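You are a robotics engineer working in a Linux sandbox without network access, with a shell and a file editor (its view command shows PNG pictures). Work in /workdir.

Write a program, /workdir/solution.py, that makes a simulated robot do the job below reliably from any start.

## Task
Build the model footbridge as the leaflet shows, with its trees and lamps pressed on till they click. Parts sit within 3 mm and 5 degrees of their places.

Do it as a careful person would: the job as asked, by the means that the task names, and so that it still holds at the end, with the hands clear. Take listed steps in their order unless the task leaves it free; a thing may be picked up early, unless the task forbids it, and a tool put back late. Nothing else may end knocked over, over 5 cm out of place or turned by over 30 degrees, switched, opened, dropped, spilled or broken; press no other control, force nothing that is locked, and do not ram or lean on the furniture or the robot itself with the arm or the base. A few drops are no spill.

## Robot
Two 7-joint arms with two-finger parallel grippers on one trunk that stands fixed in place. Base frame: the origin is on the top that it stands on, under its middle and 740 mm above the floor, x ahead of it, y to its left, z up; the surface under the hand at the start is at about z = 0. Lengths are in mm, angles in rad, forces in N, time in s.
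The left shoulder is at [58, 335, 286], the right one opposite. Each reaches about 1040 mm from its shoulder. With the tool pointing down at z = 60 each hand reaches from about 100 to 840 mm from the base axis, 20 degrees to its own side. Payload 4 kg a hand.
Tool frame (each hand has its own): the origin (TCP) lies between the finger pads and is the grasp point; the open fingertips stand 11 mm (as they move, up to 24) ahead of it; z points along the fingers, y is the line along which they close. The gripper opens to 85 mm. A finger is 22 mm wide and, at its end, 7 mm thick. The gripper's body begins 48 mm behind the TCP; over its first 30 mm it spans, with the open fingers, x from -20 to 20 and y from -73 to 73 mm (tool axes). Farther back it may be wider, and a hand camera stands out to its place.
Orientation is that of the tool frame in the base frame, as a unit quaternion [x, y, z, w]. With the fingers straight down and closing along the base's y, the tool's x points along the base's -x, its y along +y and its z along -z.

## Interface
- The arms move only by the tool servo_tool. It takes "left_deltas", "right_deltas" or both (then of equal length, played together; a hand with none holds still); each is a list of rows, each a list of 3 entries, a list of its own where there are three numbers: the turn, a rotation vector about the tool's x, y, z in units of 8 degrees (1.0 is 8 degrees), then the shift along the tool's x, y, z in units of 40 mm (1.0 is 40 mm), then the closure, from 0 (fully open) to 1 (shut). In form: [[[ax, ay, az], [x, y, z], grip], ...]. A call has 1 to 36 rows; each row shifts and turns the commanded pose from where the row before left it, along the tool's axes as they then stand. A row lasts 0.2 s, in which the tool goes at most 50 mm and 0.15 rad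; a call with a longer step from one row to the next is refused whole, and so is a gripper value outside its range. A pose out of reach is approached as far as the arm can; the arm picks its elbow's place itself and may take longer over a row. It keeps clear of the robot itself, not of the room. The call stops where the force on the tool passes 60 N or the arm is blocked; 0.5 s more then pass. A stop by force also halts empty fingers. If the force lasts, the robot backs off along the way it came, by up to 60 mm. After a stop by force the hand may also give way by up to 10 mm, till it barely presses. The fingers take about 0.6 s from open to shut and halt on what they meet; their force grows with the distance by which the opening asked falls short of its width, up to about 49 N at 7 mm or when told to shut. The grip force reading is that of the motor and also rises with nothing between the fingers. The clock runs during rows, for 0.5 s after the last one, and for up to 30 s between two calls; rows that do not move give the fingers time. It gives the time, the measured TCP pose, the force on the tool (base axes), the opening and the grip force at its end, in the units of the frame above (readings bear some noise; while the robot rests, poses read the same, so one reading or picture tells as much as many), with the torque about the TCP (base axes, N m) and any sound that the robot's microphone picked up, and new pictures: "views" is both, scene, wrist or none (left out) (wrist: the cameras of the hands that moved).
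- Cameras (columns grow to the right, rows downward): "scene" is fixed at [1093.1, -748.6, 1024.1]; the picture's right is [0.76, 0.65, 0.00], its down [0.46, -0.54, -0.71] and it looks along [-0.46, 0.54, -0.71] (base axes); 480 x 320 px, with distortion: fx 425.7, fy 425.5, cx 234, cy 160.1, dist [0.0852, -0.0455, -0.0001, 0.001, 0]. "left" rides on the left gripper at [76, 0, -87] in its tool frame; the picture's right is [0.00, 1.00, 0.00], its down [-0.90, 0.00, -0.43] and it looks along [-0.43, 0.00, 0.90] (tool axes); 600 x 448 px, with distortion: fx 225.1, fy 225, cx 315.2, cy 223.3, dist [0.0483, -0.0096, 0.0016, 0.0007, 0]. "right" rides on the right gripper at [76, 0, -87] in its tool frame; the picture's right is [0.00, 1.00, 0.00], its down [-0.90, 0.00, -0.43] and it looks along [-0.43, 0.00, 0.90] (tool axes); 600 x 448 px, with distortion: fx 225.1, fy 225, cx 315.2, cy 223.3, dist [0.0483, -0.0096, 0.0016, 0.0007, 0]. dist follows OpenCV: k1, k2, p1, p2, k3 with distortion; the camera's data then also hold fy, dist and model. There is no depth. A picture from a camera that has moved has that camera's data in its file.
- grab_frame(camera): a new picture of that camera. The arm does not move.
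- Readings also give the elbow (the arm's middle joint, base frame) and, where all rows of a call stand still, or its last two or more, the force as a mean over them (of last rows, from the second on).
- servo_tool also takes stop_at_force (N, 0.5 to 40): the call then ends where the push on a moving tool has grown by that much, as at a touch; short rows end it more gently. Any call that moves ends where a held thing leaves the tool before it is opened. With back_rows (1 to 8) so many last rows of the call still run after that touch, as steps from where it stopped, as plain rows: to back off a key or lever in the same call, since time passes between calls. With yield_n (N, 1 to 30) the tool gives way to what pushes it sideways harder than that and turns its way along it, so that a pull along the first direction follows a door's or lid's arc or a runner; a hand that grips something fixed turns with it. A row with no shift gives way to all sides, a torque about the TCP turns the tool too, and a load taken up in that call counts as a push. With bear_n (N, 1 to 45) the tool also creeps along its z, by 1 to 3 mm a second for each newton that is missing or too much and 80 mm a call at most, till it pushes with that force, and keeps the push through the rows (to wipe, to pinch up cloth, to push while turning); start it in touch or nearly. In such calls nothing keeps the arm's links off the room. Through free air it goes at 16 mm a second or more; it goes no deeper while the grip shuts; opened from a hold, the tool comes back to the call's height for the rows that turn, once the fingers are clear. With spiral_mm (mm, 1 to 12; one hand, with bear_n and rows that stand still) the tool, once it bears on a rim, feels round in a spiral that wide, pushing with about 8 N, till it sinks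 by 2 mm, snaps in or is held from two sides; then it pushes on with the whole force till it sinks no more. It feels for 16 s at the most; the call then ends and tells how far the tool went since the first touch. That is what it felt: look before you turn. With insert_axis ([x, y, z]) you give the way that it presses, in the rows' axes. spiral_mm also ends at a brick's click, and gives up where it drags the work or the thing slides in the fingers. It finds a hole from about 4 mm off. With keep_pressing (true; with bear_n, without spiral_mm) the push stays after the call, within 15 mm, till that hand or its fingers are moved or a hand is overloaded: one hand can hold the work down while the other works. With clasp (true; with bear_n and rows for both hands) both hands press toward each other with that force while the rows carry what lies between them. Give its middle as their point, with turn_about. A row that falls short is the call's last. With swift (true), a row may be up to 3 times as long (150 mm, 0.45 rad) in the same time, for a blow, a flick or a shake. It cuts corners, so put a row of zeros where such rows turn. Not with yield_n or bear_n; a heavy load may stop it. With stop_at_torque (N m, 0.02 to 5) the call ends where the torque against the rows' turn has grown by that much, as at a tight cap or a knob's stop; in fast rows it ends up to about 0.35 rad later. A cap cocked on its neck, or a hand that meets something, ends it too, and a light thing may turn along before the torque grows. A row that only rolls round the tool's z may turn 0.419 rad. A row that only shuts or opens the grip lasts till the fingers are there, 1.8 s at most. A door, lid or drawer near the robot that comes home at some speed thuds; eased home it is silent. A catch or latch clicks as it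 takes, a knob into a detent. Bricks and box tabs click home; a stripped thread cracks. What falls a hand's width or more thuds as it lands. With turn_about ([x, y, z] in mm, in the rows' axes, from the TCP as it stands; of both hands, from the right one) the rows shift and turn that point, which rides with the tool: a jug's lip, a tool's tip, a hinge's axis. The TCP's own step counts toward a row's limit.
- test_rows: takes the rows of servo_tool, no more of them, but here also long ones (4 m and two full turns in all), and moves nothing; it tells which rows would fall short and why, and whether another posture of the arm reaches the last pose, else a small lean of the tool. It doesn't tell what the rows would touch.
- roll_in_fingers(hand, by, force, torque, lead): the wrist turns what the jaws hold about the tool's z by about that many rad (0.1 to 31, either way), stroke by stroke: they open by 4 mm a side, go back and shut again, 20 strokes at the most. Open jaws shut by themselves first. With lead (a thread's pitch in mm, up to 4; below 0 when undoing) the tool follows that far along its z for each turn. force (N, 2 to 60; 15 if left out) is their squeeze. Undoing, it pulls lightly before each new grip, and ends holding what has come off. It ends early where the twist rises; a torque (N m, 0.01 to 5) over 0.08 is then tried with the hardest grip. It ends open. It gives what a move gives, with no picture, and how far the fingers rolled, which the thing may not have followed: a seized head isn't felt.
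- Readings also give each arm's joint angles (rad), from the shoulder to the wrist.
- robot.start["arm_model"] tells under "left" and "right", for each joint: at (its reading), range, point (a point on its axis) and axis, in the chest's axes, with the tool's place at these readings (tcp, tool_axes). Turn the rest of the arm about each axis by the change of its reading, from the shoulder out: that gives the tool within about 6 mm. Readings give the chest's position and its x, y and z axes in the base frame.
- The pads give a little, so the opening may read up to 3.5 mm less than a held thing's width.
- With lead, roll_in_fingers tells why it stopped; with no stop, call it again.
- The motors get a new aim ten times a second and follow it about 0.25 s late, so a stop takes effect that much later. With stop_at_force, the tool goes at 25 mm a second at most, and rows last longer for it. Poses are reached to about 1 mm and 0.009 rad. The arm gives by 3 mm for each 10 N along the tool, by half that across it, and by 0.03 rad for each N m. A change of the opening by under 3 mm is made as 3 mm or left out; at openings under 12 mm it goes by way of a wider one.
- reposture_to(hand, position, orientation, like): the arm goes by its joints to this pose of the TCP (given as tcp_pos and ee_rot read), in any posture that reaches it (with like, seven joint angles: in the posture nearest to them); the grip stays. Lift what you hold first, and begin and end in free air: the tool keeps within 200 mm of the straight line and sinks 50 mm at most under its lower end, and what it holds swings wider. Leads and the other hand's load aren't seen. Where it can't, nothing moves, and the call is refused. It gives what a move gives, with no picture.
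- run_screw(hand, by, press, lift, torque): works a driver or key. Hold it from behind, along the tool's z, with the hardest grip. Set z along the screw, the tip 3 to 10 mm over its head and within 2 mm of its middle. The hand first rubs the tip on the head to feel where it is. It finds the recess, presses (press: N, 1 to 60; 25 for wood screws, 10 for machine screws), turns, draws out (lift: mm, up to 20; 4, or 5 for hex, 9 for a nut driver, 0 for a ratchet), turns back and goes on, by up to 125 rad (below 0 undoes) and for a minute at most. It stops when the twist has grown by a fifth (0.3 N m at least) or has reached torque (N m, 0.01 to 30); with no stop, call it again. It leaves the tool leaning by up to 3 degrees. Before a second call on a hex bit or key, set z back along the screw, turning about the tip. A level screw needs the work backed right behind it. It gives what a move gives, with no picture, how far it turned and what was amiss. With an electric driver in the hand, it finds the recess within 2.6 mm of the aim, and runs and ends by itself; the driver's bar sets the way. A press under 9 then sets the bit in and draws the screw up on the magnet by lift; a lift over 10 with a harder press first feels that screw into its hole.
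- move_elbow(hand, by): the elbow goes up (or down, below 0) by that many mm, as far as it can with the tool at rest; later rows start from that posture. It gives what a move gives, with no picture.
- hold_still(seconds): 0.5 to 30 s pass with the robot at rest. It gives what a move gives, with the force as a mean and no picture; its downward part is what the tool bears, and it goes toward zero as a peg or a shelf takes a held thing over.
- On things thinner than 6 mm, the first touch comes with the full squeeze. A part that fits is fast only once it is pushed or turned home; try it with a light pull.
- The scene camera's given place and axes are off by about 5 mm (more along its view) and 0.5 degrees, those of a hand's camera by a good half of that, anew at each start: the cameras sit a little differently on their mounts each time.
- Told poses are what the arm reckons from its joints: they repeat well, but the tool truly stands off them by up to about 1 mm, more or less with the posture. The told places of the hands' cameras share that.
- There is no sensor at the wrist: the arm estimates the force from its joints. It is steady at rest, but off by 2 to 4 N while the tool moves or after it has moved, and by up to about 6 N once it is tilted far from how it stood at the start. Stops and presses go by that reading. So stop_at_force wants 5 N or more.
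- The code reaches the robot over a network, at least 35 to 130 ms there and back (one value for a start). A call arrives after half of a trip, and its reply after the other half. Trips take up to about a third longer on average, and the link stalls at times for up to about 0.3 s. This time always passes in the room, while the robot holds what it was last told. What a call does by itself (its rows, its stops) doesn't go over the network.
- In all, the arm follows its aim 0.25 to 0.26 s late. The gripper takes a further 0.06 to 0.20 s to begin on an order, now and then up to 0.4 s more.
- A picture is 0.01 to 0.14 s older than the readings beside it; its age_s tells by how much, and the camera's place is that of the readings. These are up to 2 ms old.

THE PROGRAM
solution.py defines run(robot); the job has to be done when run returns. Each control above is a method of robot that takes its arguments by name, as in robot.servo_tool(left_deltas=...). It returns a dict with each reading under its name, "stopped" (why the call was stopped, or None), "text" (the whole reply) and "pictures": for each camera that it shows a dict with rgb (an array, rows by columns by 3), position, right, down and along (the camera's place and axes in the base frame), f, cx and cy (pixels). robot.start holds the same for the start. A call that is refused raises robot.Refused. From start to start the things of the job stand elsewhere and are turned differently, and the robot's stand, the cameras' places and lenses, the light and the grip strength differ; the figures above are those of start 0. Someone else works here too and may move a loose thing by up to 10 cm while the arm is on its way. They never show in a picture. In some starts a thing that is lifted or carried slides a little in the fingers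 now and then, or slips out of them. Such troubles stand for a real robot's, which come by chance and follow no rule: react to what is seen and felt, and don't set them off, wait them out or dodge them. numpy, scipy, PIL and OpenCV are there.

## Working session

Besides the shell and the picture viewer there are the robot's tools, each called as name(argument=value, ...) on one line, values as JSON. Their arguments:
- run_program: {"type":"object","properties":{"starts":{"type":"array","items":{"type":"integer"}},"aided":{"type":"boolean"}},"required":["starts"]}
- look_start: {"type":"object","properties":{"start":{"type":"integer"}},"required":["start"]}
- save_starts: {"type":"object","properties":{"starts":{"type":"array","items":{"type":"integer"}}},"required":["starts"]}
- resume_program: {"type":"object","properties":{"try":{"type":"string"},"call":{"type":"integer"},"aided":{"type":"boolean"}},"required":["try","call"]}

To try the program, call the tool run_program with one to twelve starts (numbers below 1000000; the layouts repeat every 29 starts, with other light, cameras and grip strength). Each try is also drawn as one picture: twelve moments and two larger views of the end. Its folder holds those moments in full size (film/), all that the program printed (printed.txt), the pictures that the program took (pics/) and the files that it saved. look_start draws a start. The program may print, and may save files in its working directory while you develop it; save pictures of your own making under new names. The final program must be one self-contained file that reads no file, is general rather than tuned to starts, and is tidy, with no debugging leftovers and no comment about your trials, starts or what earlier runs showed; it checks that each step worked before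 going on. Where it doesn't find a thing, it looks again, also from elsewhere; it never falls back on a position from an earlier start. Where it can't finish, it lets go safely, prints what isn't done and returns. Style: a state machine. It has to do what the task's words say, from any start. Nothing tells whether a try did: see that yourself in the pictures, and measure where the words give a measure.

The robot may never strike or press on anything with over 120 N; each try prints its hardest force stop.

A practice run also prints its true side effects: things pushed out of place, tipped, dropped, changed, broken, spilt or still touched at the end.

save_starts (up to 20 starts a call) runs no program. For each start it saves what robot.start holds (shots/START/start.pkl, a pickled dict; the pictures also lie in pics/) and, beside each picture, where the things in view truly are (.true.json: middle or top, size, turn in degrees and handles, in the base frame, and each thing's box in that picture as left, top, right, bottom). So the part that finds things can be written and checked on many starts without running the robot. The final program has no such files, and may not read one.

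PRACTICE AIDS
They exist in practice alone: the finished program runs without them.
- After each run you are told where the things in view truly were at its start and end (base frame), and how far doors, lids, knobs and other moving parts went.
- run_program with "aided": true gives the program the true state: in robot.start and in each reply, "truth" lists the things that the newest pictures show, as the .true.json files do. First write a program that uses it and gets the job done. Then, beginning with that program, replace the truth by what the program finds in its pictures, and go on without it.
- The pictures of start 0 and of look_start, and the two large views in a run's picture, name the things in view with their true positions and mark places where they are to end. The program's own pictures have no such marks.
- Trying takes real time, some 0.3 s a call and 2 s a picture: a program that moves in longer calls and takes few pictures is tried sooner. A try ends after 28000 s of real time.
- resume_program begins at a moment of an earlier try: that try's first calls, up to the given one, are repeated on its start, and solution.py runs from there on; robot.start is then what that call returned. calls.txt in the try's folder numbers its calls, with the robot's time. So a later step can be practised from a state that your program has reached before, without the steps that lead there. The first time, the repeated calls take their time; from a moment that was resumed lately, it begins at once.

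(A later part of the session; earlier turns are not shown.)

```bash
cd /workdir; cat src/e_arm.py; cat src/f_plan.py
```

```text
# ---------------------------------------------------------------- the arms

OPEN = 85.3


def tool_pose(place, camera_heading):
    """The tool pointing straight down, with its camera on the given side."""
    return shift(place) @ turn(Z, camera_heading) @ frame(np.diag([1.0, -1.0, -1.0]))


def attitude(pose):
    """How the tool leans from straight down, as a rotation vector, and the heading of its camera."""
    lean = aligning(-Z, pose[:3, 2])
    return rotvec(lean), heading(lean[:3, :3].T @ pose[:3, 0])


def sweep(start, end, long_way=False, step=45.0):
    """Poses that lead from one to another, a row apart; the turn about the vertical may go the long way round."""
    (lean, side), (last_lean, last_side) = attitude(start), attitude(end)
    spin = (last_side - side + 180) % 360 - 180
    spin -= 360 * np.sign(spin) * long_way
    angle = 1.15 * np.linalg.norm(last_lean - lean) + np.radians(abs(spin))
    count = int(np.ceil(max(apart(start, end)[0] / step, angle / 0.145, 1e-6)))
    return [twist([*(lean + t * (last_lean - lean)), *(start[:3, 3] + t * (end[:3, 3] - start[:3, 3]))])
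            @ tool_pose((0, 0, 0), side + t * spin) for t in np.arange(1, count + 1) / count]


def at_height(pose, height):
    return shift(0, 0, max(height - pose[2, 3], 0)) @ pose


def rows(path, opening):
    """The rows of servo_tool that lead from a path's first pose along the others."""
    steps = [inverse(a) @ b for a, b in zip(path, path[1:])]
    return [[(rotvec(step) / np.radians(8)).tolist(), (step[:3, 3] / 40).tolist(), 1 - opening / OPEN] for step in steps]


class Chain:
    """The joints of one arm, to foresee how it follows a path; the fence lists balls that its links keep off."""

    def __init__(self, model, chest):
        self.zero, self.limits = np.array(model["at"]), np.array(model["range"])
        self.points = carry(chest, model["point"])
        self.axes = np.array(model["axis"]) @ chest[:3, :3].T
        self.tool = chest @ frame(np.array(model["tool_axes"]).T, model["tcp"])
        self.shoulder = self.points[1]
        self.fence = np.zeros((0, 4))

    def forward(self, joints):
        """The tool's pose, and a point on each joint's axis with that axis."""
        turns = np.tile(np.eye(4), (7, 1, 1))
        turns[:, :3, :3] = Rotation.from_rotvec(self.axes * (joints - self.zero)[:, None]).as_matrix()
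        turns[:, :3, 3] = self.points - np.einsum("nij,nj->ni", turns[:, :3, :3], self.points)
        links = np.array(list(itertools.accumulate(turns, np.matmul)))
        points = np.einsum("nij,nj->ni", links[:, :3, :3], self.points) + links[:, :3, 3]
        return links[-1] @ self.tool, points, np.einsum("nij,nj->ni", links[:, :3, :3], self.axes)

    def solve(self, joints, pose):
        """The posture nearest to the given one that reaches a pose close by, or None."""
        for _ in range(7):
            tool, points, axes = self.forward(joints)
            miss = np.concatenate([(pose - tool)[:3, 3] / 300, rotvec(pose[:3, :3] @ tool[:3, :3].T)])
            if np.abs(miss).max() < 0.004:
                return joints
            rates = np.hstack([np.cross(axes, tool[:3, 3] - points) / 300, axes])
            joints = joints + rates @ np.linalg.solve(rates.T @ rates + 1e-3 * np.eye(6), miss)
        return None

    def links(self, joints):
        """Points along the upper arm and the forearm."""
        shoulder, elbow, wrist = self.forward(joints)[1][1::2]
        return np.vstack([np.linspace(shoulder, elbow, 20), np.linspace(elbow, wrist, 20)])

    def room(self, joints):
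        """How far the joints are from their stops, and the middle of the links from the fence."""
        margins = np.ptp(self.limits, axis=1) / 2 - np.abs(joints - self.limits.mean(1))
        clearances = np.linalg.norm(self.links(joints)[:, None] - self.fence[:, :3], axis=2) - self.fence[:, 3]
        return np.array([min(margins.min(), joints[3] - 0.24), clearances.min(initial=np.inf)])

    def follows(self, joints, path):
        """Whether the arm gets along a path by the least joint motion, with no joint running out."""
        least = np.minimum((0.04, 52), self.room(joints) - (0.02, 2))
        for pose in path:
            joints = self.solve(joints, pose)
            if joints is None or np.any(self.room(joints) < least):
                return False
        return True


class Arm:
    """One arm with its gripper and camera; tool is the measured pose and aim the commanded one."""

    def __init__(self, robot, hand):
        self.robot, self.hand, self.side = robot, hand, 1 if hand == "left" else -1
        start = robot.start
        self.chain = Chain(start["arm_model"][hand], frame(np.array(start["chest axes"]).T, start["chest position"]))
        self.home = shift(self.chain.shoulder * [1, 1, 0]) @ tool_pose((345, 180 * self.side, 330), 0)
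        self.home_joints = np.array([-0.48, 0.2, 0, 1.6, 0, 1.34, 0.48])
        self.opening, self.sounds = OPEN, ""
        self.read(start)
        self.mount = Mount(start["pictures"][hand], self.tool)

    def read(self, reply):
        hand = self.hand
        self.aim = self.tool = frame(Rotation.from_quat(reply[hand + "_ee_rot"]).as_matrix(), reply[hand + "_tcp_pos"])
        self.joints = np.array(reply[hand + "_joint angles"])
        self.width = reply[hand + "_width"]
        self.stopped = reply.get("stopped")
        self.sounds += str(reply.get("heard", ""))

    @property
    def body(self):
        return gripper_shape(round(self.width), True), self.tool

    def posture_at(self, pose):
        """The joint angles with which the arm would reach a pose from its home, or None."""
        joints = self.home_joints
        for between in sweep(self.home, pose)[::-3][::-1]:
            joints = self.chain.solve(joints, between)
            if joints is None:
                return None
        joints = (joints + np.pi) % (2 * np.pi) - np.pi
        return joints if np.all(self.chain.room(joints) > (0.14, 64)) else None

    def take_home_posture(self):
        """Goes home by the joints, which also sets the elbow back over the hand."""
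        try:
            self.read(self.robot.reposture_to(hand=self.hand, position=self.home[:3, 3].tolist(),
                                              orientation=Rotation.from_matrix(self.home[:3, :3]).as_quat().tolist(),
                                              like=self.home_joints.tolist()))
        except self.robot.Refused:
            return False
        return not self.stopped

    def can_run(self, path):
        """Whether the robot itself expects to reach every pose of a path."""
        poses = path[::-(len(path) // 36 + 1)][::-1]
        try:
            reply = self.robot.test_rows(**{self.hand + "_deltas": rows([self.aim, *poses], self.opening)})
        except self.robot.Refused:
            return False
        return "fall short" not in reply["text"]

    def move(self, path, opening=None, rest=0, **options):
        """Runs along a path and rests there for some rows; tells whether it got through without a stop."""
        if opening is not None:
            self.opening = float(np.clip(opening, 0, OPEN))
        path = [self.aim, *path]
        path += path[-1:] * rest
        for first in range(0, len(path) - 1, 36):
            stretch = path[first:first + 37]
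            self.read(self.robot.servo_tool(**{self.hand + "_deltas": rows(stretch, self.opening)}, **options))
            distance, angle = apart(self.tool, stretch[-1])
            if self.stopped or distance > 10 or angle > 3:
                return False
            if distance < 1.5 and angle < 1:
                self.aim = blend(stretch[-1], self.tool, 0.3)
        return True

    def steer(self, pose, opening=None, step=25, **options):
        return self.move(sweep(self.aim, pose, step=step), opening, rest=2, **options)

    def grip(self, opening):
        self.move([], opening, rest=3)

    def feel(self, way, force, step):
        """Shifts the tool by a vector till it meets something with a force; tells whether it did."""
        start = self.aim
        if self.move(sweep(start, shift(way) @ start, step=step), stop_at_force=force):
            return False
        on_line = shift(unit(way) * ((self.tool - start)[:3, 3] @ unit(way))) @ start
        if apart(on_line, self.tool)[0] < 1.5:
            self.aim = blend(on_line, self.tool, 0.3)
        return True

    def bear(self, force, path=(), **options):
        """Presses straight down, along a path or for a while."""
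        self.move(path, rest=2 if path else 10, bear_n=force, insert_axis=(-self.aim[2, :3]).tolist(), **options)

    @property
    def has_bumped(self):
        return bool(self.stopped) and "left the tool" not in self.stopped

    @property
    def heard_click(self):
        return "click" in self.sounds or "snap" in self.sounds

    def view(self, picture=None):
        picture = picture or self.robot.grab_frame(camera=self.hand)["pictures"][self.hand]
        return View(picture, self.mount, self.tool, self.width)


# ---------------------------------------------------------------- planning

BITES = ((11, 0), (6, 8), (3, 25))
SPREADS, RELEASES = ((9, 0), (5, 10), (3, 30)), ((4, 0), (2.5, 15))
MOST_LEAN = 62
SAG = 14  # Room left under a carried part, in case it slides down in the fingers.
QUICK, PATIENT, BOLD = 1, 4, 10


def lean(tool):
    return angle_between(tool[:3, 2], -Z)


class Grasp:
    """A way to hold a part: its pose in the tool frame and the width between the pads."""

    def __init__(self, kind, held, width, cost, seats):
        self.held, self.width, self.cost, self.seats = held, width, cost, seats
        self.standoff = fingertip(width) - carry(held, kind.shape.corners)[:, 2].min() + 18


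def grasps(kind, pose):
    """The ways to pinch a part at this pose that don't lean the tool too far, the cheapest first."""
    found = []
    twins, signs = (kind.twins, (1,)) if kind.is_round else (kind.twins[:1], (1, -1))
    for pinch in kind.pinches:
        for degrees, twin, sign, (bite, shallow) in itertools.product(pinch.angles, twins, signs, BITES):
            along, across = -turn(pinch.axis, degrees)[:3, 2], sign * pinch.axis
            tool = twin @ frame(np.stack([np.cross(across, along), across, along], 1),
                                pinch.point + (bite - fingertip(pinch.width)) * along)
            leaning = lean(pose @ tool)
            if leaning < MOST_LEAN:
                cost = pinch.cost + shallow + leaning ** 2 / 100
                found.append(Grasp(kind, inverse(tool), pinch.width, cost, degrees in pinch.seating))
    return sorted(found, key=lambda grasp: grasp.cost)


def squared(kind, pose, across):
    """The same pose told the plainest way: a beam or truss right side up, a round part with its y level."""
    if kind is BEAM and pose[2, 2] < -0.5:
        return pose @ shift(2 * kind.shape.middle) @ turn(Y, 180)
    if not kind.is_round:
        return pose @ turn(Z, 180) if kind is TRUSS and pose[2, 1] < -0.5 else pose
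    axis = pose[:3, 2]
    level = unit(np.cross(axis, Z) if abs(axis[2]) < 0.95 else across - (across @ axis) * axis)
    return frame(np.stack([np.cross(level, axis), level, axis], 1), pose[:3, 3])


class Transfer:
    """A planned move of one part: into a place of the model, or without one to a spot on the bench."""

    def __init__(self, part, arm, grasp, spreads, cost, place, end):
        self.part, self.arm, self.grasp, self.cost, self.place, self.end = part, arm, grasp, cost, place, end
        self.opening, self.release = (min(grasp.width + 2 * spread, OPEN) for spread in spreads)
        self.held, self.origin, self.marks, self.tries = grasp.held, part.pose, None, 0
        self.depth = place.depth if place else 0

    def goal(self, world):
        """Where the part is to end; with a place, end only tells which way round."""
        return world.target(self.place) @ self.end if self.place else self.end

    def before(self):
        """The tool's pose from which the open hand moves in on the part."""
        return self.part.pose @ inverse(self.held) @ shift(0, 0, -self.grasp.standoff)

    def hover(self, world, height=14):
        """The tool's pose that holds the part so high over the tips of its pegs."""
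        return shift(0, 0, self.depth + height) @ self.goal(world) @ inverse(self.held)

    def offset(self, world):
        """How far the held part is beside its goal, and how high over it."""
        middle = self.part.kind.shape.middle
        x, y, z = carry(self.arm.tool @ self.held, middle) - carry(self.goal(world), middle)
        return np.hypot(x, y), z


class Planner:
    """Chooses grasps, spots and routes that keep the hands and their loads clear of everything else.

    Its patience tells how many routes it tries. When it is BOLD, the robot judges what the arms can reach.
    """

    def __init__(self, world, arms):
        self.world, self.arms = world, arms
        self.failures, self.patience = [], QUICK

    def fence_in(self):
        """Keeps each arm's links off the leaflet's upper edge, the robot's post and the other arm at its home."""
        for arm, other in itertools.permutations(self.arms):
            lines = ((carry(self.world.leaflet, np.linspace(*LEAFLET_RIDGE, 24)), 0), (np.outer(range(0, 900, 30), Z), 20),
                     (other.chain.links(other.home_joints), 55))
            arm.chain.fence = np.array([[*point, radius] for points, radius in lines for point in points])

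    def shun(self, arm, tool):
        """Makes a pose that has failed dearer."""
        self.failures.append((arm, tool))

    def hand_room(self, part, pose, grasp, spreads):
        """The best spread of the fingers for a grasp of the part at a pose, with its cost; None if there's no room."""
        tool, floors, things = pose @ inverse(grasp.held), self.world.floors(), self.world.things(part)
        shut = gripper_shape(grasp.width, True)
        if gap(shut, tool, floors, 2) < 1.2 or gap(shut, tool, things, 3) < 2:
            return None
        options = []
        for spread, cost in spreads:
            shape = gripper_shape(min(grasp.width + 2 * spread, 85), True)
            ways = [tool @ shift(0, 0, -back) for back in np.linspace(0, grasp.standoff, 4)]
            room = min(gap(shape, way, things, 8) for way in ways)
            if room > 2 and all(gap(shape, way, floors + [(part.kind.shape, pose)], 2) > 1.2 for way in ways):
                options.append((cost + 4 * (8 - room), spread))
                if room > 6:
                    break
        return min(options, default=None)

    def shaft_cost(self, part, pose, grasp):
        """The cost of what a loaded hand would brush on the upright way to or from a pose."""
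        things, hand = self.world.things(part), gripper_shape(grasp.width, True)
        lifts = [shift(0, 0, rise) @ pose for rise in (14, 28, 45, 70, 100)]
        brushed = max(overlap(part.kind.shape, lift, things) for lift in lifts)
< truncated lines 314-330 >
... np.less(apart(tool, failed), (10, 12)).all() for other, failed in self.failures)
        return room[0] + self.shaft_cost(part, pose, grasp) + strain + 25 * shunned, room[1], wrist

    def cheapest(self, offers, leads_on=None):
        """The best transfer among offers of (least cost, part, arm, grasp, place, end), or None.

        leads_on is asked with the part at the end, and tells whether the job can go on from there.
        """
        queue = sorted((offer[0], number, []) for number, offer in enumerate(offers))
        pickups, dead_ends, blocked = {}, set(), []
        while queue and len(dead_ends) < 20:
            cost, number, visits = heapq.heappop(queue)
            part, arm, grasp, place, end = offers[number][1:]
            if id(end) in dead_ends or blocked.count(arm) > 3 * self.patience or not pickups.get((arm, grasp), True):
                continue
            if len(visits) < 2:
                if (arm, grasp) not in pickups:
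                    pickups[arm, grasp] = self.visit(arm, part, part.pose, grasp, SPREADS)
                visit = pickups[arm, grasp]
                if visits:
                    visit = self.visit(arm, part, self.world.target(place) @ end if place else end, grasp, RELEASES)
                if visit:
                    wrist_turn = sum(abs(visit[2] - other[2]) for other in visits)
                    heapq.heappush(queue, (cost + visit[0] + wrist_turn - 1, number, visits + [visit]))
                continue
            transfer = Transfer(part, arm, grasp, [visit[1] for visit in visits], cost, place, end)
            actual, part.pose = part.pose, end
            goes_on = leads_on is None or leads_on()
            part.pose = actual
            if not goes_on:
                dead_ends.add(id(end))
                continue
            fetch = self.way_to_part(transfer)
            if not fetch:
                pickups[arm, grasp] = None
            elif self.way_to_goal(transfer, fetch):
                return transfer
            blocked.append(arm)
        return None

    def way_to_part(self, transfer):
        """A route from the arm's home to its grasp, or None."""
        arm, tool = transfer.arm, transfer.part.pose @ inverse(transfer.held)
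        if self.patience < BOLD:
            return next(self.routes(arm, arm.home_joints, arm.home, transfer.before(), None, 25 * self.patience), None)
        paths = itertools.islice(self.routes(arm, None, arm.home, transfer.before(), None, 100), 4)
        return next(filter(arm.can_run, (path + [tool] for path in paths)), None)

    def way_to_goal(self, transfer, fetch):
        """A route for the held part from where it lies to its goal, or None."""
        arm, tool, end = transfer.arm, transfer.part.pose @ inverse(transfer.held), transfer.hover(self.world)
        if self.patience < BOLD:
            return next(self.routes(arm, arm.posture_at(tool), tool, end, transfer, 25 * self.patience), None)
        paths = itertools.islice(self.routes(arm, None, tool, end, transfer, 100), 4)
        return next((path for path in paths if arm.can_run(fetch + path)), None)

    def arms_for(self, *points):
        """The arms that may reach all the points, each with a cost that grows with the stretch."""
        stretches = [(arm, max(np.linalg.norm((point - arm.chain.shoulder)[:2]) for point in points)) for arm in self.arms]
        return [(arm, stretch / 50) for arm, stretch in stretches if stretch < 860]

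    def seating(self, part, places):
        """The best transfer of a part straight into one of the places."""
        ways = [(grasp.cost + 2 * lean(inverse(grasp.held)) + 6 * (part.kind is STAIR and grasp.held[0, 0] > 0), grasp)
                for grasp in grasps(part.kind, part.pose) if grasp.seats]
        return self.cheapest([(cost + stretch, part, arm, grasp, place, twin) for place in places
                              for arm, stretch in self.arms_for(part.middle, self.world.target(place)[:3, 3])
                              for cost, grasp in ways for twin in part.kind.twins])

    def spots(self, part, toward):
        """Roomy points on the project board or the baseboard, near the way from a part toward a point."""
        world, reach = self.world, min(part.kind.shape.radius, 32)
        grids = [(world.board, 400, 160, 0), (world.baseboard, 70, 70, 150)]
        spots = [(np.linalg.norm(point - part.middle) / 2 + np.linalg.norm(point - toward) + cost, point)
                 for pose, long, wide, cost in grids
                 for point in carry(pose, list(itertools.product(np.arange(reach + 15 - long, long - reach - 10, 15),
                                                                 np.arange(reach + 15 - wide, wide - reach - 10, 15), [0])))]
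        room, obstacles, chosen = Shape().lathe([(reach + 18, 3), (reach + 18, 90)]).finish(), world.obstacles(part), []
        for cost, point in sorted(spots, key=lambda spot: spot[0]):
            if all(np.linalg.norm(point - other) > 55 for _, other in chosen) and gap(room, shift(point), obstacles, 2) > 1:
                chosen.append((cost / 10, point))
                if len(chosen) == 6:
                    break
        return chosen

    def staging(self, part, toward, rests, leads_on=None):
        """The best transfer of a part to a free spot, where it comes to lie in one of the given ways; a truss, flat."""
        kind, offers = part.kind, []
        spots, ways, obstacles = self.spots(part, toward), grasps(kind, part.pose), self.world.obstacles(part)
        for rest in kind.rests[1:] if kind is TRUSS else rests:
            rest = shift(-carry(rest, kind.shape.middle) * [1, 1, 0] - kind.lowest(rest) * Z) @ rest
            leans = [(grasp, lean(rest @ inverse(grasp.held))) for grasp in ways]
            for (far, point), degrees in itertools.product(spots, range(0, 360, 30)):
                end = shift(point) @ turn(Z, degrees + heading(self.world.baseboard[:3, 0])) @ rest
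                if kind.shape.radius < 60 or gap(kind.shape, shift(0, 0, 5) @ end, obstacles, 5) > 4:
                    offers += [(far + stretch + grasp.cost + leaning ** 2 / 100, part, arm, grasp, None, end)
                               for arm, stretch in self.arms_for(part.middle, point)
                               for grasp, leaning in leans if leaning < MOST_LEAN]
        return self.cheapest(offers, leads_on)

    def first_move(self, part, places, stagings):
        """The first transfer of a way that brings a part into one of the places by so many stagings."""
        if stagings == 0:
            return self.seating(part, places)
        rests = part.kind.rests if stagings > 1 or part.kind is BEAM else part.kind.rests[:1]
        return self.staging(part, self.world.target(places[0])[:3, 3], rests,
                            lambda: self.first_move(part, places, stagings - 1))

    def can_take(self, part):
        return any(self.visit(arm, part, part.pose, grasp, SPREADS)
                   for grasp in grasps(part.kind, part.pose) for arm, _ in self.arms_for(part.middle))

    def rescue(self, part):
        """A transfer of a part that the growing bridge would hem in, or None."""
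        later = Planner(self.world.foreseen(part.kind), self.arms)
        if later.can_take(part):
            return None
        return self.staging(part, part.middle, part.kind.rests, lambda: later.can_take(part))

    def next_transfer(self, places, patience):
        """A part goes straight in if it can; else it is stood up or brought nearer first."""
        world, self.patience = self.world, patience
        for part in world.loose():
            part.pose = squared(part.kind, part.pose, world.baseboard[:3, 1])
        parts = world.loose(places[0].kind)
        urgent = next(filter(None, (self.rescue(part) for part in world.loose() if part not in parts)), None)
        for stagings in range(3):
            transfers = [urgent] if urgent else list(filter(None, (self.first_move(part, places, stagings) for part in parts)))
            if transfers:
                return min(transfers, key=lambda transfer: transfer.cost)
        return None

    def making_way(self, part):
        """A transfer that takes the nearest neighbour away from a part that its neighbours hem in, or None."""
        rooms = {other: gap(other.kind.shape, other.pose, [(part.kind.shape, part.pose)], 80)
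                 for other in self.world.loose() if other is not part}
        near, cleared = [other for other in sorted(rooms, key=rooms.get) if rooms[other] < 80], copy.copy(self.world)
        cleared.parts = [other for other in cleared.parts if other not in near]
        if not Planner(cleared, self.arms).can_take(part):
            return None
        asides = (self.staging(other, other.middle + 130 * unit((other.middle - part.middle) * [1, 1, 0]), other.kind.rests)
                  for other in near)
        return next(filter(None, asides), None)

    def dragging(self, part):
        """An arm, the pose of its shut hand on a lying part, and a shift across that frees the part; or None.

        A round part rolls under the fingers. The deck is drawn by a slot, into which they reach with one edge.
        """
        world, shape, pose, hand = self.world, part.kind.shape, part.pose, gripper_shape(0, True)
        column = part.middle + np.outer(np.arange(20, -20, -0.5), Z)
        top = column[np.argmax(shape.distance(carry(inverse(pose), column)) < 0)]
        for length, sign in itertools.product((25, 16, 50, 90, 10), (1, -1)):
            ahead = unit(sign * pose[:3, 1] * [1, 1, 0])
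            moved = Part(part.kind, shift(length * ahead) @ pose)
            steps, after = [shift(share * length * ahead) for share in (0.3, 0.65, 1)], copy.copy(world)
            after.parts = [moved if other is part else other for other in world.parts]
            if (not world.is_on_table(moved.middle) or not Planner(after, self.arms).can_take(moved)
                    or any(overlap(shape, step @ pose, world.obstacles(part)) > 1.5 for step in steps)):
                continue
            hooks = [shift(slot * ahead) @ turn(np.cross(Z, ahead), degrees) @ shift(-11 * np.sign(degrees) * ahead)
                     for degrees in (25, 15, -35) for slot in (SLOT_SIDE, -SLOT_SIDE)] if part.kind is DECK else [np.eye(4)]
            for hook, (arm, _), side in itertools.product(hooks, self.arms_for(top, moved.middle), (180, 0)):
                tool = shift(top) @ hook @ tool_pose(fingertip(0) * Z, heading(ahead) + side)
                if all(gap(hand, step @ tool, world.things(part), 4) > 3 and arm.posture_at(step @ tool) is not None
                       for step in [np.eye(4), *steps]):
                    return arm, tool, (length + 2) * ahead
        return None

    def putting_down(self, transfer):
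        """The transfer of a held part to a free spot where it can stand, else back to where it came from; or None."""
        part, arm, shape = transfer.part, transfer.arm, transfer.part.kind.shape
        grasp = Grasp(part.kind, transfer.held, transfer.grasp.width, 0, False)
        upright = frame(transfer.goal(self.world)[:3, :3])
        upright = shift(-carry(upright, shape.middle) * [1, 1, 0] - part.kind.lowest(upright) * Z) @ upright
        spots = [] if part.kind is TRUSS else self.spots(part, part.middle)
        ends = (shift(point) @ turn(Z, degrees) @ upright for degrees in (0, 45, -45, 90, -90, 180) for _, point in spots)
        free = (end for end in ends
                if gap(shape, end, self.world.things(part), 5) > 4 and self.visit(arm, part, end, grasp, RELEASES))
        for end in itertools.chain(free, [transfer.origin]):
            aside = copy.copy(transfer)
            aside.place, aside.end, aside.depth = None, end, 10
            if any(self.routes(arm, arm.joints, arm.aim, aside.hover(self.world), aside, 25)):
                return aside
        return None

    def way_out(self, arm, pose):
        """Corners drawn by chance that lead from a pose: up, and on toward the arm's easy reach, more upright."""
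        random, (tilt, side) = self.world.random, attitude(pose)
        easy = arm.home[:3, 3] * [1, random.uniform(0, 1), 1] + random.normal(0, 70, 3)
        place = [*(pose[:2, 3] + random.random() * (easy - pose[:3, 3])[:2]), random.uniform(200, 380)]
        return [pose, shift(0, 0, 20 + 200 * random.random() ** 3) @ pose,
                twist([*(tilt * random.random() ** 2), *place]) @ tool_pose((0, 0, 0), side + random.normal(0, 20))]

    def routes(self, arm, joints, start, end, transfer, detours):
        """Paths that keep the hand and a transfer's part clear: the lowest arches, then some detours.

        With joints, only those that the arm can follow from that posture are given.
        """
        others = [(other.body[0], other.home) for other in self.arms if other is not arm]
        bumps = [(COLUMN, shift(point)) for point in self.world.bumps]
        obstacles = self.world.obstacles(*([transfer.part] if transfer else [])) + others + bumps
        bodies = [(gripper_shape(transfer.grasp.width if transfer else 85, True), np.eye(4), np.eye(4))]
        bodies += [(transfer.part.kind.shape, transfer.held, shift(0, 0, -SAG))] if transfer else []
        hang = max(pose[2, 3] - carry(pose @ offset, shape.corners)[:, 2].min()
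                   for pose in (start, end) for shape, offset, _ in bodies)

        def through(corners, long_way):
            legs = [sweep(a, b, long_way and i == len(corners) // 2 - 1) for i, (a, b) in enumerate(zip(corners, corners[1:]))]
            aloft = (pose for leg in [corners[1:2]] + legs[1:-1] for pose in leg)
            if all(gap(shape, sag @ pose @ offset, obstacles, 16) > 15 for pose in aloft for shape, offset, sag in bodies):
                return sum(legs, [])
            return None

        arches = (next(filter(None, (through([start, at_height(start, height), at_height(end, height), end], long_way)
                                     for height in np.arange(hang + (75 if transfer else 125), 420, 15))), None)
                  for long_way in (False, True))
        others = (through(self.way_out(arm, start) + self.way_out(arm, end)[::-1], i % 3 == 2) for i in range(detours))
        return (path for path in itertools.chain(arches, others) if path and (joints is None or arm.chain.follows(joints, path)))

    def viewpoint(self, arm, point, side, distance):
        """A pose from which the hand's camera, turned to a side, sees a point; None if the arm has none."""
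        across = np.cross(unit((point - arm.chain.shoulder) * [1, 1, 0]), Z)
        for farther, leaning in itertools.product((0, 45, 90), (0, 15, 30, -20, -35)):
            pose = shift(point) @ turn(across, leaning) @ tool_pose((distance + farther) * Z, side)
            if gap(arm.body[0], pose, self.world.obstacles(), 25) > 20 and arm.posture_at(pose) is not None:
                return pose
        return None
```

```bash
cd /workdir; cat src/g_job.py; cat dev/hooks.py
```

```text
# ---------------------------------------------------------------- the job

# Stops of a hand's tour over its half of the bench: along the baseboard, away from the robot, height, camera side.
TOUR = ((40, 10, 120, 180), (330, -10, 175, 180), (430, 50, 175, -90), (310, 50, 175, -90), (200, 50, 175, -90),
        (60, 0, 120, -90), (70, 0, 120, 0), (150, -20, 175, 0), (340, 130, 175, 0))
MOST_SETBACKS, MOST_BUMPS, MOST_TOURS = 14, 4, 7


class State(Enum):
    LOCATE = auto()
    SURVEY = auto()
    STEADY = auto()
    CHOOSE = auto()
    FREE = auto()
    APPROACH = auto()
    GRASP = auto()
    CARRY = auto()
    ALIGN = auto()
    SEAT = auto()
    PRESS = auto()
    RELEASE = auto()
    CHECK = auto()
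    SET_ASIDE = auto()
    SEARCH = auto()
    RESURVEY = auto()
    INSPECT = auto()
    TRUE_UP = auto()
    FINISH = auto()
    DONE = auto()


class Builder:
    """The state machine. Each state is a method that does its work and gives the next state."""

    def __init__(self, robot):
        self.robot, self.world = robot, World()
        self.arms = [Arm(robot, hand) for hand in ("right", "left")]
        self.planner = Planner(self.world, self.arms)
        self.transfer = None
        self.setbacks = self.tours = self.inspections = 0

    def run(self):
        state = State.LOCATE
        while state is not State.DONE:
            state = getattr(self, state.name.lower())()

    # -------------------------------------------- helpers

    def setback(self, reason, state):
        """Goes on with a state after something has failed, unless too much has."""
        print("Setback:", reason)
        self.setbacks += 1
        return state if self.setbacks < MOST_SETBACKS and len(self.world.bumps) < MOST_BUMPS else State.FINISH

    def lost(self, reason):
        self.world.forget(self.transfer.part)
        return self.setback(f"the {self.transfer.part.kind.name} {reason}", State.SEARCH)

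    def has_slipped_out(self):
        job = self.transfer
        job.part.pose = job.arm.tool @ job.held
        if job.arm.width > max(job.grasp.width - 8, 2.5):
            return False
        job.arm.grip(job.release)
        self.world.note_fall(job.part.middle)
        return True

    def drive(self, arm, end, opening, transfer=None, any_posture=False):
        """Takes the first route to a pose that the robot expects to manage; tells whether the hand got there."""
        paths = self.planner.routes(arm, None if any_posture else arm.joints, arm.aim, end, transfer, 400)
        path = next(filter(arm.can_run, itertools.islice(paths, 30 if any_posture else 4)), None)
        arrived = bool(path) and arm.move(path, opening, rest=3)
        if path and arm.has_bumped:
            self.world.bumps.append(arm.tool[:3, 3])
        return arrived

    def park(self, arm):
        """Brings an empty hand home; only high over everything is its arm set right by the joints."""
        if apart(arm.tool, arm.home)[0] > 20 and not self.drive(arm, arm.home, OPEN):
            self.drive(arm, arm.home, OPEN, any_posture=True) or self.drive(arm, at_height(arm.aim, 300), OPEN, any_posture=True)
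        if arm.tool[2, 3] > 290 and np.abs(arm.joints - arm.home_joints).max() > 0.35:
            arm.take_home_posture()
        return apart(arm.tool, arm.home)[0] <= 20

    def travel(self, arm, end, opening=None, transfer=None):
        """Brings a hand to a pose over everything that is in the way, with the other hand parked."""
        if not all(self.park(other) for other in self.arms if other is not arm):
            return False
        if self.drive(arm, end, opening, transfer):
            return True
        if arm.has_bumped:
            return False
        if transfer is None and self.park(arm) and self.drive(arm, end, opening):
            return True
        return self.planner.patience == BOLD and self.drive(arm, end, opening, transfer, any_posture=True)

    def withdraw(self):
        """Opens the fingers round the part, and takes the hand back the way it came."""
        job = self.transfer
        job.arm.grip(job.release)
        job.arm.steer(job.arm.aim @ shift(0, 0, -job.grasp.standoff), step=12)

    def try_again(self, reason):
        """Lifts a part that didn't go home; after three tries it is gripped anew."""
        job = self.transfer
        job.tries += 1
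        job.arm.steer(shift(0, 0, job.depth + 14 - job.offset(self.world)[1]) @ job.arm.aim, step=4)
        return self.setback(f"the {job.part.kind.name} {reason}", State.ALIGN if job.tries < 3 else State.SET_ASIDE)

    def nearest_arms(self, point):
        return sorted(self.arms, key=lambda arm: np.linalg.norm(arm.chain.shoulder - point))

    def look_at(self, arm, point, side, distance):
        """A list of the view of a point, which is empty if the hand can't get there."""
        pose = self.planner.viewpoint(arm, point, side, distance)
        return [arm.view()] if pose is not None and self.travel(arm, pose, OPEN) else []

    def pinch(self, point, width, way):
        """Closes a hand across the baseboard with its fingertips at a point of it, draws that along a vector and lets go.

        Gives a list of the view from there afterward, which is empty if no hand can get there.
        """
        world, hand = self.world, gripper_shape(width + 16, True)
        for arm, side in itertools.product(self.nearest_arms(carry(world.baseboard, point)), (0, 180)):
            over = tool_pose(point + (fingertip(width) + 30) * Z, side)
            if (gap(hand, shift(0, 0, -30) @ world.baseboard @ over, world.things(), 3) > 2
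                    and self.travel(arm, world.baseboard @ over, width + 16) and world.track_baseboard([arm.view()])):
                arm.steer(world.baseboard @ over)
                if not arm.feel(-30 * Z, 7, 4):
                    arm.grip(width - 3)
                    start = arm.tool
                    arm.feel(way, 12, 3)
                    arm.grip(width + 16)
                    world.move_baseboard(shift((arm.tool - start)[:3, 3]) @ world.baseboard)
                arm.steer(shift(0, 0, 90) @ arm.aim)
                return [arm.view()]
        return []

    def drag(self, arm, tool, way):
        """Presses the shut fingers on a low part and draws it along a vector; tells whether they met it."""
        if not self.travel(arm, shift(0, 0, 20) @ tool, 0):
            arm.grip(OPEN)
            return False
        has_met = arm.feel(-34 * Z, 6, 2)
        if has_met:
            arm.bear(8, sweep(arm.aim, shift(way) @ arm.aim, step=3))
        arm.steer(shift(0, 0, 40) @ arm.aim)
        arm.grip(OPEN)
        return has_met

    def tour(self, arm):
        """Views of an arm's half of the bench; each further tour stops at other points."""
        bench, stray = facing_robot(self.world.baseboard), min(self.tours, 3) * np.array([25, 25, 0, 20])
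        stops = TOUR + self.world.random.uniform(-1, 1, np.shape(TOUR)) * stray
        return [view for along, away, distance, side in stops
                for view in self.look_at(arm, carry(bench, (along * arm.side, -away, 0)),
                                         heading(-bench[:3, 1]) + side * arm.side, distance)]

    # -------------------------------------------- states that look

    def locate(self):
        """Finds the baseboard roughly, from where the hands stand and with the fixed camera."""
        scene = self.robot.grab_frame(camera="scene")["pictures"]["scene"]
        views = [arm.view() for arm in self.arms] + [View(scene, Mount(scene))]
        self.world.baseboard = find_flat(BASEBOARD, views, self.world.random, GROUND - 14)
        for arm in self.arms[::-1]:
            arm.take_home_posture()
        return State.SURVEY if self.world.baseboard is not None else self.setback("no baseboard in sight", State.LOCATE)

    def survey(self):
        """Each hand tours its half of the bench; its views set its camera right and show where the things are."""
        world, views = self.world, []
        for arm in self.arms:
            seen = self.tour(arm)
            if len(seen) < 4 or not world.calibrate(seen):
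                self.tours += 1
                return self.setback("the baseboard isn't where it seemed", State.LOCATE)
            views += seen
        self.tours += 1
        if not world.find_bench(views):
            return self.setback("the bench wasn't made out", State.SURVEY)
        self.planner.fence_in()
        world.find_missing(views)
        return State.STEADY if len(world.parts) == len(world.places) else State.RESURVEY

    def search(self):
        """Looks from all sides at the points where parts were lost."""
        world, views = self.world, []
        while world.traces:
            point = world.traces.pop()
            views += [view for side in (180, 90, 0, -90) for view in self.look_at(self.nearest_arms(point)[0], point, side, 150)]
        world.review(views)
        world.find_missing(views)
        return State.CHOOSE if len(world.parts) == len(world.places) else State.RESURVEY

    def resurvey(self):
        """Tours the whole bench again."""
        world = self.world
        if self.tours >= MOST_TOURS:
            return State.FINISH
        views = [view for arm in self.arms for view in self.tour(arm)]
        self.tours += 1
        if not (world.track_baseboard(views) or world.refind_baseboard(views)):
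            return self.setback("the baseboard is lost", State.RESURVEY)
        world.review(views)
        world.find_missing(views)
        world.traces.clear()
        return State.STEADY

    def inspect(self):
        """Looks the finished model over; a part that has left its place is put back."""
        world, views = self.world, []
        self.inspections += 1
        for end in (1, -1):
            point = carry(world.baseboard, (125 * end, 0, 60))
            views += [view for side in (-90, 0, 90) for view in self.look_at(
                self.nearest_arms(point)[0], point, heading(end * world.baseboard[:3, 0]) + side, 110)]
        if not (world.track_baseboard(views) or world.refind_baseboard(views)):
            return self.setback("the baseboard is lost", State.RESURVEY)
        views = world.anchored(views)
        if world.sway(views) > 2 and self.inspections < 3:
            return State.TRUE_UP
        for part in world.built()[::-1]:
            support = world.refit(part, views, 2, 1.5)
            if support is None or part.place.has_clicked or any(place.part for place in world.borne_by(part.place)):
                continue
            if support < 0.25:
                world.forget(part)
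            elif not world.sits_in(part, part.place):
                world.take_out(part)
        return State.CHOOSE if world.open_places() and self.inspections < 4 else State.FINISH

    # -------------------------------------------- states that set the model right

    def steady(self):
        """Draws a baseboard that hangs over the project board's rim back onto it, by the pegs of a pier."""
        world = self.world
        for end in (1, -1):
            way = world.way_onto_board()
            views = self.pinch((105 * end, 0, 2.5), 40, way) if way is not None else []
            if views and not (world.track_baseboard(views, (10, 6, 4, 3, 2, 2)) or world.refind_baseboard(views)):
                return self.setback("the baseboard is lost", State.RESURVEY)
        return State.CHOOSE

    def true_up(self):
        """Stands leaning trusses upright, by closing the fingers on the middle cross beam where it belongs."""
        self.pinch((0, 0, 118), 58, 0 * Z)
        return State.INSPECT

    # -------------------------------------------- states that move a part

    def choose(self):
        world, places = self.world, self.world.open_places()
        if world.traces:
            return State.SEARCH
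        if not places:
            return State.INSPECT
        self.transfer = self.planner.next_transfer(places, QUICK) or self.planner.next_transfer(places, PATIENT)
        if self.transfer is None and all(self.park(arm) for arm in self.arms):
            self.transfer = self.planner.next_transfer(places, BOLD)
        return State.APPROACH if self.transfer else State.FREE

    def free(self):
        """Parts that can't be taken are looked for anew; every other time, a neighbour goes aside or one is dragged."""
        world, planner, kind = self.world, self.planner, self.world.open_places()[0].kind
        parts, planner.patience = world.loose(kind), PATIENT
        if self.setbacks % 2:
            self.transfer = next(filter(None, map(planner.making_way, parts)), None)
            if self.transfer:
                return self.setback(f"the {kind.name} is hemmed in", State.APPROACH)
            any(self.drag(*plan) for plan in map(planner.dragging, parts) if plan)
        for part in parts:
            world.forget(part)
        return self.setback(f"no {kind.name} is to be had", State.SEARCH if parts else State.RESURVEY)

    def approach(self):
        """Brings the open hand before the part, and measures it from there."""
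        world, job = self.world, self.transfer
        arm, part = job.arm, job.part
        over = shift(0, 0, 30) @ job.before()
        if not self.travel(arm, over, max(job.opening, 60)):
            self.planner.shun(arm, part.pose @ inverse(job.held))
            return self.setback(f"the {part.kind.name} wasn't reached", State.CHOOSE)
        if not arm.steer(job.before(), step=5, stop_at_force=9):
            arm.steer(over)
            self.planner.shun(arm, part.pose @ inverse(job.held))
            return self.lost("has something in its way")
        views, screens = [arm.view()], world.screens(part)
        starts = [shift(aside * arm.tool[:3, 1]) @ part.pose for aside in (0, -2, 2)]
        fits = [settle(part.kind, views, start, [TABLE_TOP, BOARD_TOP, GROUND, DECK_TOP], screens) for start in starts]
        pose = best_borne_out(views, part.kind.shape, fits, screens)
        if edge_support(views, part.kind.shape, pose, screens)[0] < 0.38:
            return self.lost("isn't where it was")
        distance, angle = part.kind.mismatch(pose, part.pose)
        part.pose = pose
        world.review(views, part)
        if world.traces or distance > 5 or angle > 8:
            return self.setback("things have moved", State.CHOOSE)
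        return State.GRASP

    def grasp(self):
        """Moves in on the part, grips it, looks how it sits, and lifts it."""
        job = self.transfer
        arm, part, shape, screens = job.arm, job.part, job.part.kind.shape, self.world.screens(job.part)
        tool, job.origin = part.pose @ inverse(job.held), part.pose
        arm.steer(job.before(), job.opening)
        if arm.feel((tool - arm.aim)[:3, 3], 8, 4) and apart(arm.tool, tool)[0] > 2.5:
            arm.steer(job.before(), step=12)
            self.planner.shun(arm, tool)
            return self.lost("was not free to be taken")
        arm.move([], job.grasp.width + 3.5, rest=1)
        arm.grip(0)
        view = arm.view()
        job.held = fit_hold(view, shape, inverse(arm.tool) @ part.pose, screens)
        if abs(arm.width - job.grasp.width) > 4.5 or hold_support(view, shape, job.held, screens) < 0.3:
            self.withdraw()
            self.planner.shun(arm, tool)
            return self.lost("was missed")
        job.marks = Marks(view, shape, job.held, screens)
        arm.move(sweep(arm.aim, shift(0, 0, 21) @ arm.aim, step=5))
        return self.lost("slipped out") if self.has_slipped_out() else State.CARRY

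    def carry(self):
        """Takes the part to a point over its goal; the last of the way down is felt, in case the part hangs low."""
        job = self.transfer
        arrived = self.travel(job.arm, job.hover(self.world, 36), transfer=job)
        if arrived:
            job.arm.steer(job.hover(self.world), step=5, stop_at_force=9)
        if self.has_slipped_out():
            return self.lost("slipped out")
        if not arrived:
            self.planner.shun(job.arm, job.hover(self.world, -job.depth))
            return self.setback("the way was blocked", State.SET_ASIDE)
        return State.ALIGN

    def align(self):
        """Measures the held part and its place in one picture, and brings the one over the other."""
        world, job = self.world, self.transfer
        if self.has_slipped_out():
            return self.lost("slipped out")
        arm, part, view, screens = job.arm, job.part, job.arm.view(), world.screens(job.part)
        held, has_slid = job.marks.follow(view, job.held, screens, world.random)
        if held is None or hold_support(view, part.kind.shape, held, screens) < 0.3:
            return self.setback(f"the {part.kind.name} can't be made out", State.SET_ASIDE if job.place else State.SEAT)
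        job.held = held
        if job.place and not world.track_baseboard([view]):
            arm.steer(shift(0, 0, 90) @ arm.aim)
            part.pose = arm.tool @ job.held
            found = world.refind_baseboard([arm.view()])
            return self.setback("the baseboard has moved", State.CARRY if found else State.SET_ASIDE)
        for holder in dict(job.place.holds if job.place else ()):
            world.refit(holder.part, [view], (0.4, 0.02, 0.2), (0.1, 0.4, 0.05))
        if has_slid:
            fits = self.planner.visit(arm, part, job.goal(world), Grasp(part.kind, held, job.grasp.width, 0, True), RELEASES)
            return self.setback(f"the {part.kind.name} slid in the fingers", State.CARRY if fits else State.SET_ASIDE)
        arm.steer(job.hover(world, 3), step=5, stop_at_force=9)
        return State.SEAT

    def seat(self):
        """Lowers the part till it bears; on a rim it is lifted and tried again, then with a feel for the hole."""
        world, job = self.world, self.transfer
        arm, rim = job.arm, job.depth - 3.5
        arm.sounds = ""
        arm.feel(-(job.offset(world)[1] + 9) * Z, 7, 1.5)
        if self.has_slipped_out():
            return self.lost("slipped out")
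        if not job.place:
            return State.RELEASE
        if job.offset(world)[1] > rim and job.tries > 0:
            arm.bear(10, spiral_mm=2 + job.tries)
        height = job.offset(world)[1]
        if job.place.needs_click and (height < 3.3 or arm.heard_click):
            return State.PRESS
        if not job.place.needs_click and height < rim:
            if height > 1.8:
                arm.feel(-(height + 8) * Z, 18, 1.0)
            if job.offset(world)[1] < 1.8 or job.tries > 0:
                return State.RELEASE
        return self.try_again("stood on a rim")

    def press(self):
        """Presses a tree or a lamp on, harder each time, till it clicks or gives way in the fingers."""
        job = self.transfer
        arm, start = job.arm, job.arm.tool
        for force in (20, 30, 40, 45):
            if arm.heard_click or apart(arm.tool, start)[0] > 4:
                break
            if force < 45:
                arm.feel(-(4 + 0.45 * force) * Z, force, 1.0)
            else:
                arm.bear(force)
        job.place.has_clicked = arm.heard_click
        return State.RELEASE if job.place.has_clicked else self.try_again("didn't click")

    def release(self):
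        job = self.transfer
        job.part.pose = job.arm.tool @ job.held
        self.withdraw()
        job.arm.grip(max(job.release, 60))
        return State.CHECK

    def check(self):
        """Looks whether the part stays where it was let go; one that is to carry others is measured from two sides."""
        world, job = self.world, self.transfer
        arm, part, place, views = job.arm, job.part, job.place, [job.arm.view()]
        if place and not world.track_baseboard(views):
            world.refind_baseboard(views)
        part.pose = job.goal(world)
        if place and world.borne_by(place):
            side = attitude(arm.tool)[1]
            for swing in sorted((-90, 90), key=lambda swing: abs(arm.joints[6] - np.radians(swing))):
                views += world.anchored(self.look_at(arm, part.middle, side + swing, 90)) if len(views) < 2 else []
            for holder in dict(place.holds):
                world.refit(holder.part, views, (0.4, 0.1, 0.3), (0.6, 0.5, 0.2))
        support = world.refit(part, views, (2, 1, 2), (1.5, 1.5, 0.7)) or 0
        if not (place and place.has_clicked):
            if support < 0.35:
                return self.lost("didn't stay")
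            if place and not world.sits_in(part, place):
                return self.setback(f"the {part.kind.name} isn't home", State.CHOOSE)
        if place:
            world.build_in(part, place)
            self.setbacks = 0
        return State.CHOOSE

    def set_aside(self):
        """Puts the held part down, so that it can be gripped anew."""
        job = self.transfer
        job.part.pose = job.arm.tool @ job.held
        aside = self.planner.putting_down(job)
        if aside:
            self.transfer = aside
            return State.CARRY
        job.arm.feel(-400 * Z, 7, 4)
        job.place, job.end = None, job.arm.tool @ job.held
        return State.RELEASE

    def finish(self):
        """Sets down what a hand still holds, takes both hands away, and tells how far the job got."""
        for arm in self.arms:
            if arm.opening == 0:
                arm.feel(-400 * Z, 7, 4)
                self.withdraw()
            self.park(arm)
        undone = [place.kind.name for place in self.world.places if not place.is_done]
        print("Not in place: " + ", ".join(undone) if undone else "The footbridge is built.")
        return State.DONE


def run(robot):
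    Builder(robot).run()


# ---- development hooks
import pickle, time, traceback
import warnings; warnings.filterwarnings('ignore',message='Gimbal')
np.set_printoptions(precision=2, suppress=True, linewidth=200)
LOG=open('log.txt','w'); SNAPS=[]; B=[None]; CUR=['']; CALLS=[0]
def log(*a): print(*a,file=LOG,flush=True)
def pshow(T): return '%s r%s'%(T[:3,3],np.degrees(rotvec(T)))
def eshow(T): return '%s e%s'%(T[:3,3].round(1),np.degrees(Rotation.from_matrix(T[:3,:3]).as_euler('xyz')).round(1))
def wsnap():
    b=B[0]; w=b.world; j=b.transfer
    return dict(baseboard=w.baseboard,board=w.board,leaflet=w.leaflet,extent=w.extent,
        parts=[(p.kind.name,p.pose,w.places.index(p.place) if p.place else None) for p in w.parts],
        job=j and dict(kind=j.part.kind.name,index=w.parts.index(j.part) if j.part in w.parts else None,held=j.held,planned=j.grasp.held,width=j.grasp.width,place=w.places.index(j.place) if j.place else None,end=j.end,hand=j.arm.hand),
        mounts={a.hand:(a.mount.error,a.mount.board_hue) for a in b.arms},arms={a.hand:(a.tool,a.joints,a.width) for a in b.arms})
def wrap(owner,name,after):
    old=owner[name] if isinstance(owner,dict) else getattr(owner,name)
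    def new(*a,**k):
        r=old(*a,**k); after(r,*a,**k); return r
    if isinstance(owner,dict): owner[name]=new
    else: setattr(owner,name,new)
def on_view(v,arm,picture=None):
    n=len(SNAPS); cv2.imwrite('v%03d.png'%n,np.ascontiguousarray(v.rgb[:,:,::-1]))
    pic=dict(right=v.told[:3,0],down=v.told[:3,1],along=v.told[:3,2],position=v.told[:3,3],f=v.focal[0],fy=v.focal[1],cx=v.centre[0],cy=v.centre[1],dist=v.dist)
    SNAPS.append(dict(pic=pic,hand=arm.hand,tool=arm.tool,width=arm.width,state=CUR[0],world=wsnap())); v.number=n
    log('  view',n,arm.hand)
wrap(Arm,'view',on_view)
def on_read(r,arm,reply):
    if B[0] is None: return
    CALLS[0]+=1; j=B[0].transfer; extra=''
    if j and CUR[0] in('align','seat','press') and j.arm is arm:
        try:
            g=j.goal(B[0].world); p=arm.tool@j.held; extra=' off %s %.2f'%(B[0].world.baseboard[:3,:3].T@(p-g)[:3,3],apart(p,g)[1])
        except Exception: pass
    odd={k:v for k,v in reply.items() if not k.startswith(('left','right','chest','stopped in','stops so')) and k not in('t','text','stopped','pictures','arm_model')}
    log('  t%.1f %s tcp%s w%.1f g%.0f F%s%s %s %s'%(reply['t'],arm.hand[0],arm.tool[:3,3].round(1),arm.width,reply[arm.hand+'_gripper_force'],np.round(reply[arm.hand+'_ft_force'],0),extra,(reply.get('stopped') or '').replace('the force on the tool changed by as much as was asked','touch')[:200].split('; the commanded')[0],odd or ''))
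    known=('t:','left_','right_','chest')
    rest=[l for l in reply.get('text','').split('\n') if l.strip() and not l.startswith(known) and 'joints allow' not in l and not l.startswith(('stopped in','heard','stops so','the '))]
    if rest: log('     text:',' | '.join(rest)[:400])
wrap(Arm,'read',on_read)
wrap(Marks,'follow',lambda r,m,view,held,*a,**k: log('  slide: best %.2f held %.2f'%m.debug[:2],pshow(m.debug[2]@inverse(held)),'SLID'*int(r[1])))
wrap(globals(),'hold_support',lambda r,view,shape,held,*a: log('  hold: from planned',pshow(held@inverse(B[0].transfer.grasp.held)),'support %.2f'%r))
wrap(globals(),'settle',lambda r,kind,views,pose,levels,screens,*a,**k: CUR[0]=='approach' and log('  settle: change %.1f %.1f'%kind.mismatch(r,pose),'support %.2f %d'%edge_support(views,kind.shape,r,screens)))
wrap(World,'fit_baseboard',lambda r,w,views,*a: log('  baseboard',r is not None and eshow(r),'support %.2f %d'%edge_support(views,BASEBOARD.shape,w.baseboard if r is None else r,w.screens())))
wrap(World,'refit',lambda r,w,part,*a,**k: log('  refit',part.kind.name,eshow(inverse(w.baseboard)@part.pose),'support',r and round(r,2)))
wrap(World,'forget',lambda r,w,part: log('  FORGET',part.kind.name,part.middle.round()))
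wrap(World,'calibrate',lambda r,w,views: log('  calibrate',r,len(views),pshow(views[0].mount.error),eshow(w.baseboard)))
wrap(World,'find_missing',lambda r,w,views,*a,**k: log('\n'.join('  part %s %s %s %s'%(p.kind.name,p.middle.round(1),eshow(p.pose).split(' e')[1],'%.2f c%.2f'%(p.seen.support,p.seen.colour) if hasattr(p,'seen') else '') for p in w.parts if not p.place)))
def on_plan(j,pl,places,patience):
    if j:
        tool=j.part.pose@inverse(j.held); end=j.goal(pl.world)@inverse(j.held)
        log('  plan'+'!'*(patience>1)+'BOLD'*(patience>4),j.part.kind.name,j.part.middle.round(),j.arm.hand,'place',pl.world.places.index(j.place) if j.place else eshow(j.end),'cost %.0f width %d open %.0f/%.0f lean %.0f/%.0f cam %.0f/%.0f'%(j.cost,j.grasp.width,j.opening,j.release,lean(tool),lean(end),attitude(tool)[1],attitude(end)[1]),'tcp in part',inverse(j.held)[:3,3])
wrap(Planner,'next_transfer',on_plan)
wrap(Planner,'making_way',lambda j,pl,part: on_plan(j,pl,None,2))
wrap(Planner,'dragging',lambda r,pl,part: log('  DRAG',r and (r[0].hand,eshow(r[1]),r[2])))
wrap(World,'way_onto_board',lambda r,w: log('  way onto board',r))
wrap(Builder,'drive',lambda r,b,arm,end,*a,**k: r or log('  NO DRIVE',arm.hand,eshow(end),arm.joints,k))
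def can_run(self,path):
    poses = path[::-(len(path) // 36 + 1)][::-1]
    try: reply = self.robot.test_rows(**{self.hand + "_deltas": rows([self.aim, *poses], self.opening)})
    except self.robot.Refused as e: log('  CANT refused',str(e)[:200]); return False
    if "fall short" in reply["text"]: log('  CANT',reply["text"][:300].replace('\n',' '))
    return "fall short" not in reply["text"]
Arm.can_run=can_run
def staged(name):
    old=getattr(Builder,name)
    def new(self):
        CUR[0]=name; t=time.process_time(); log(name.upper()); r=old(self)
        if time.process_time()-t>3: log('  cpu %.0f s'%(time.process_time()-t))
        return r
    setattr(Builder,name,new)
for s_ in State:
    if s_ is not State.DONE: staged(s_.name.lower())
exec(EXTRA) if 'EXTRA' in globals() else None
wrap(Builder,'setback',lambda r,b,reason,*a,**k: log('  SETBACK',reason))
def run(robot):
    b=Builder(robot); B[0]=b
    try: b.run()
    except Exception: traceback.print_exc(file=LOG); print(traceback.format_exc()[-900:])
    finally:
        pickle.dump(dict(snaps=SNAPS,end=wsnap(),start={k:v for k,v in robot.start.items() if k!='pictures'}),open('snaps.pkl','wb')); LOG.flush()
        print('views',len(SNAPS),'calls',CALLS[0],'cpu %.0f'%time.process_time())
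```

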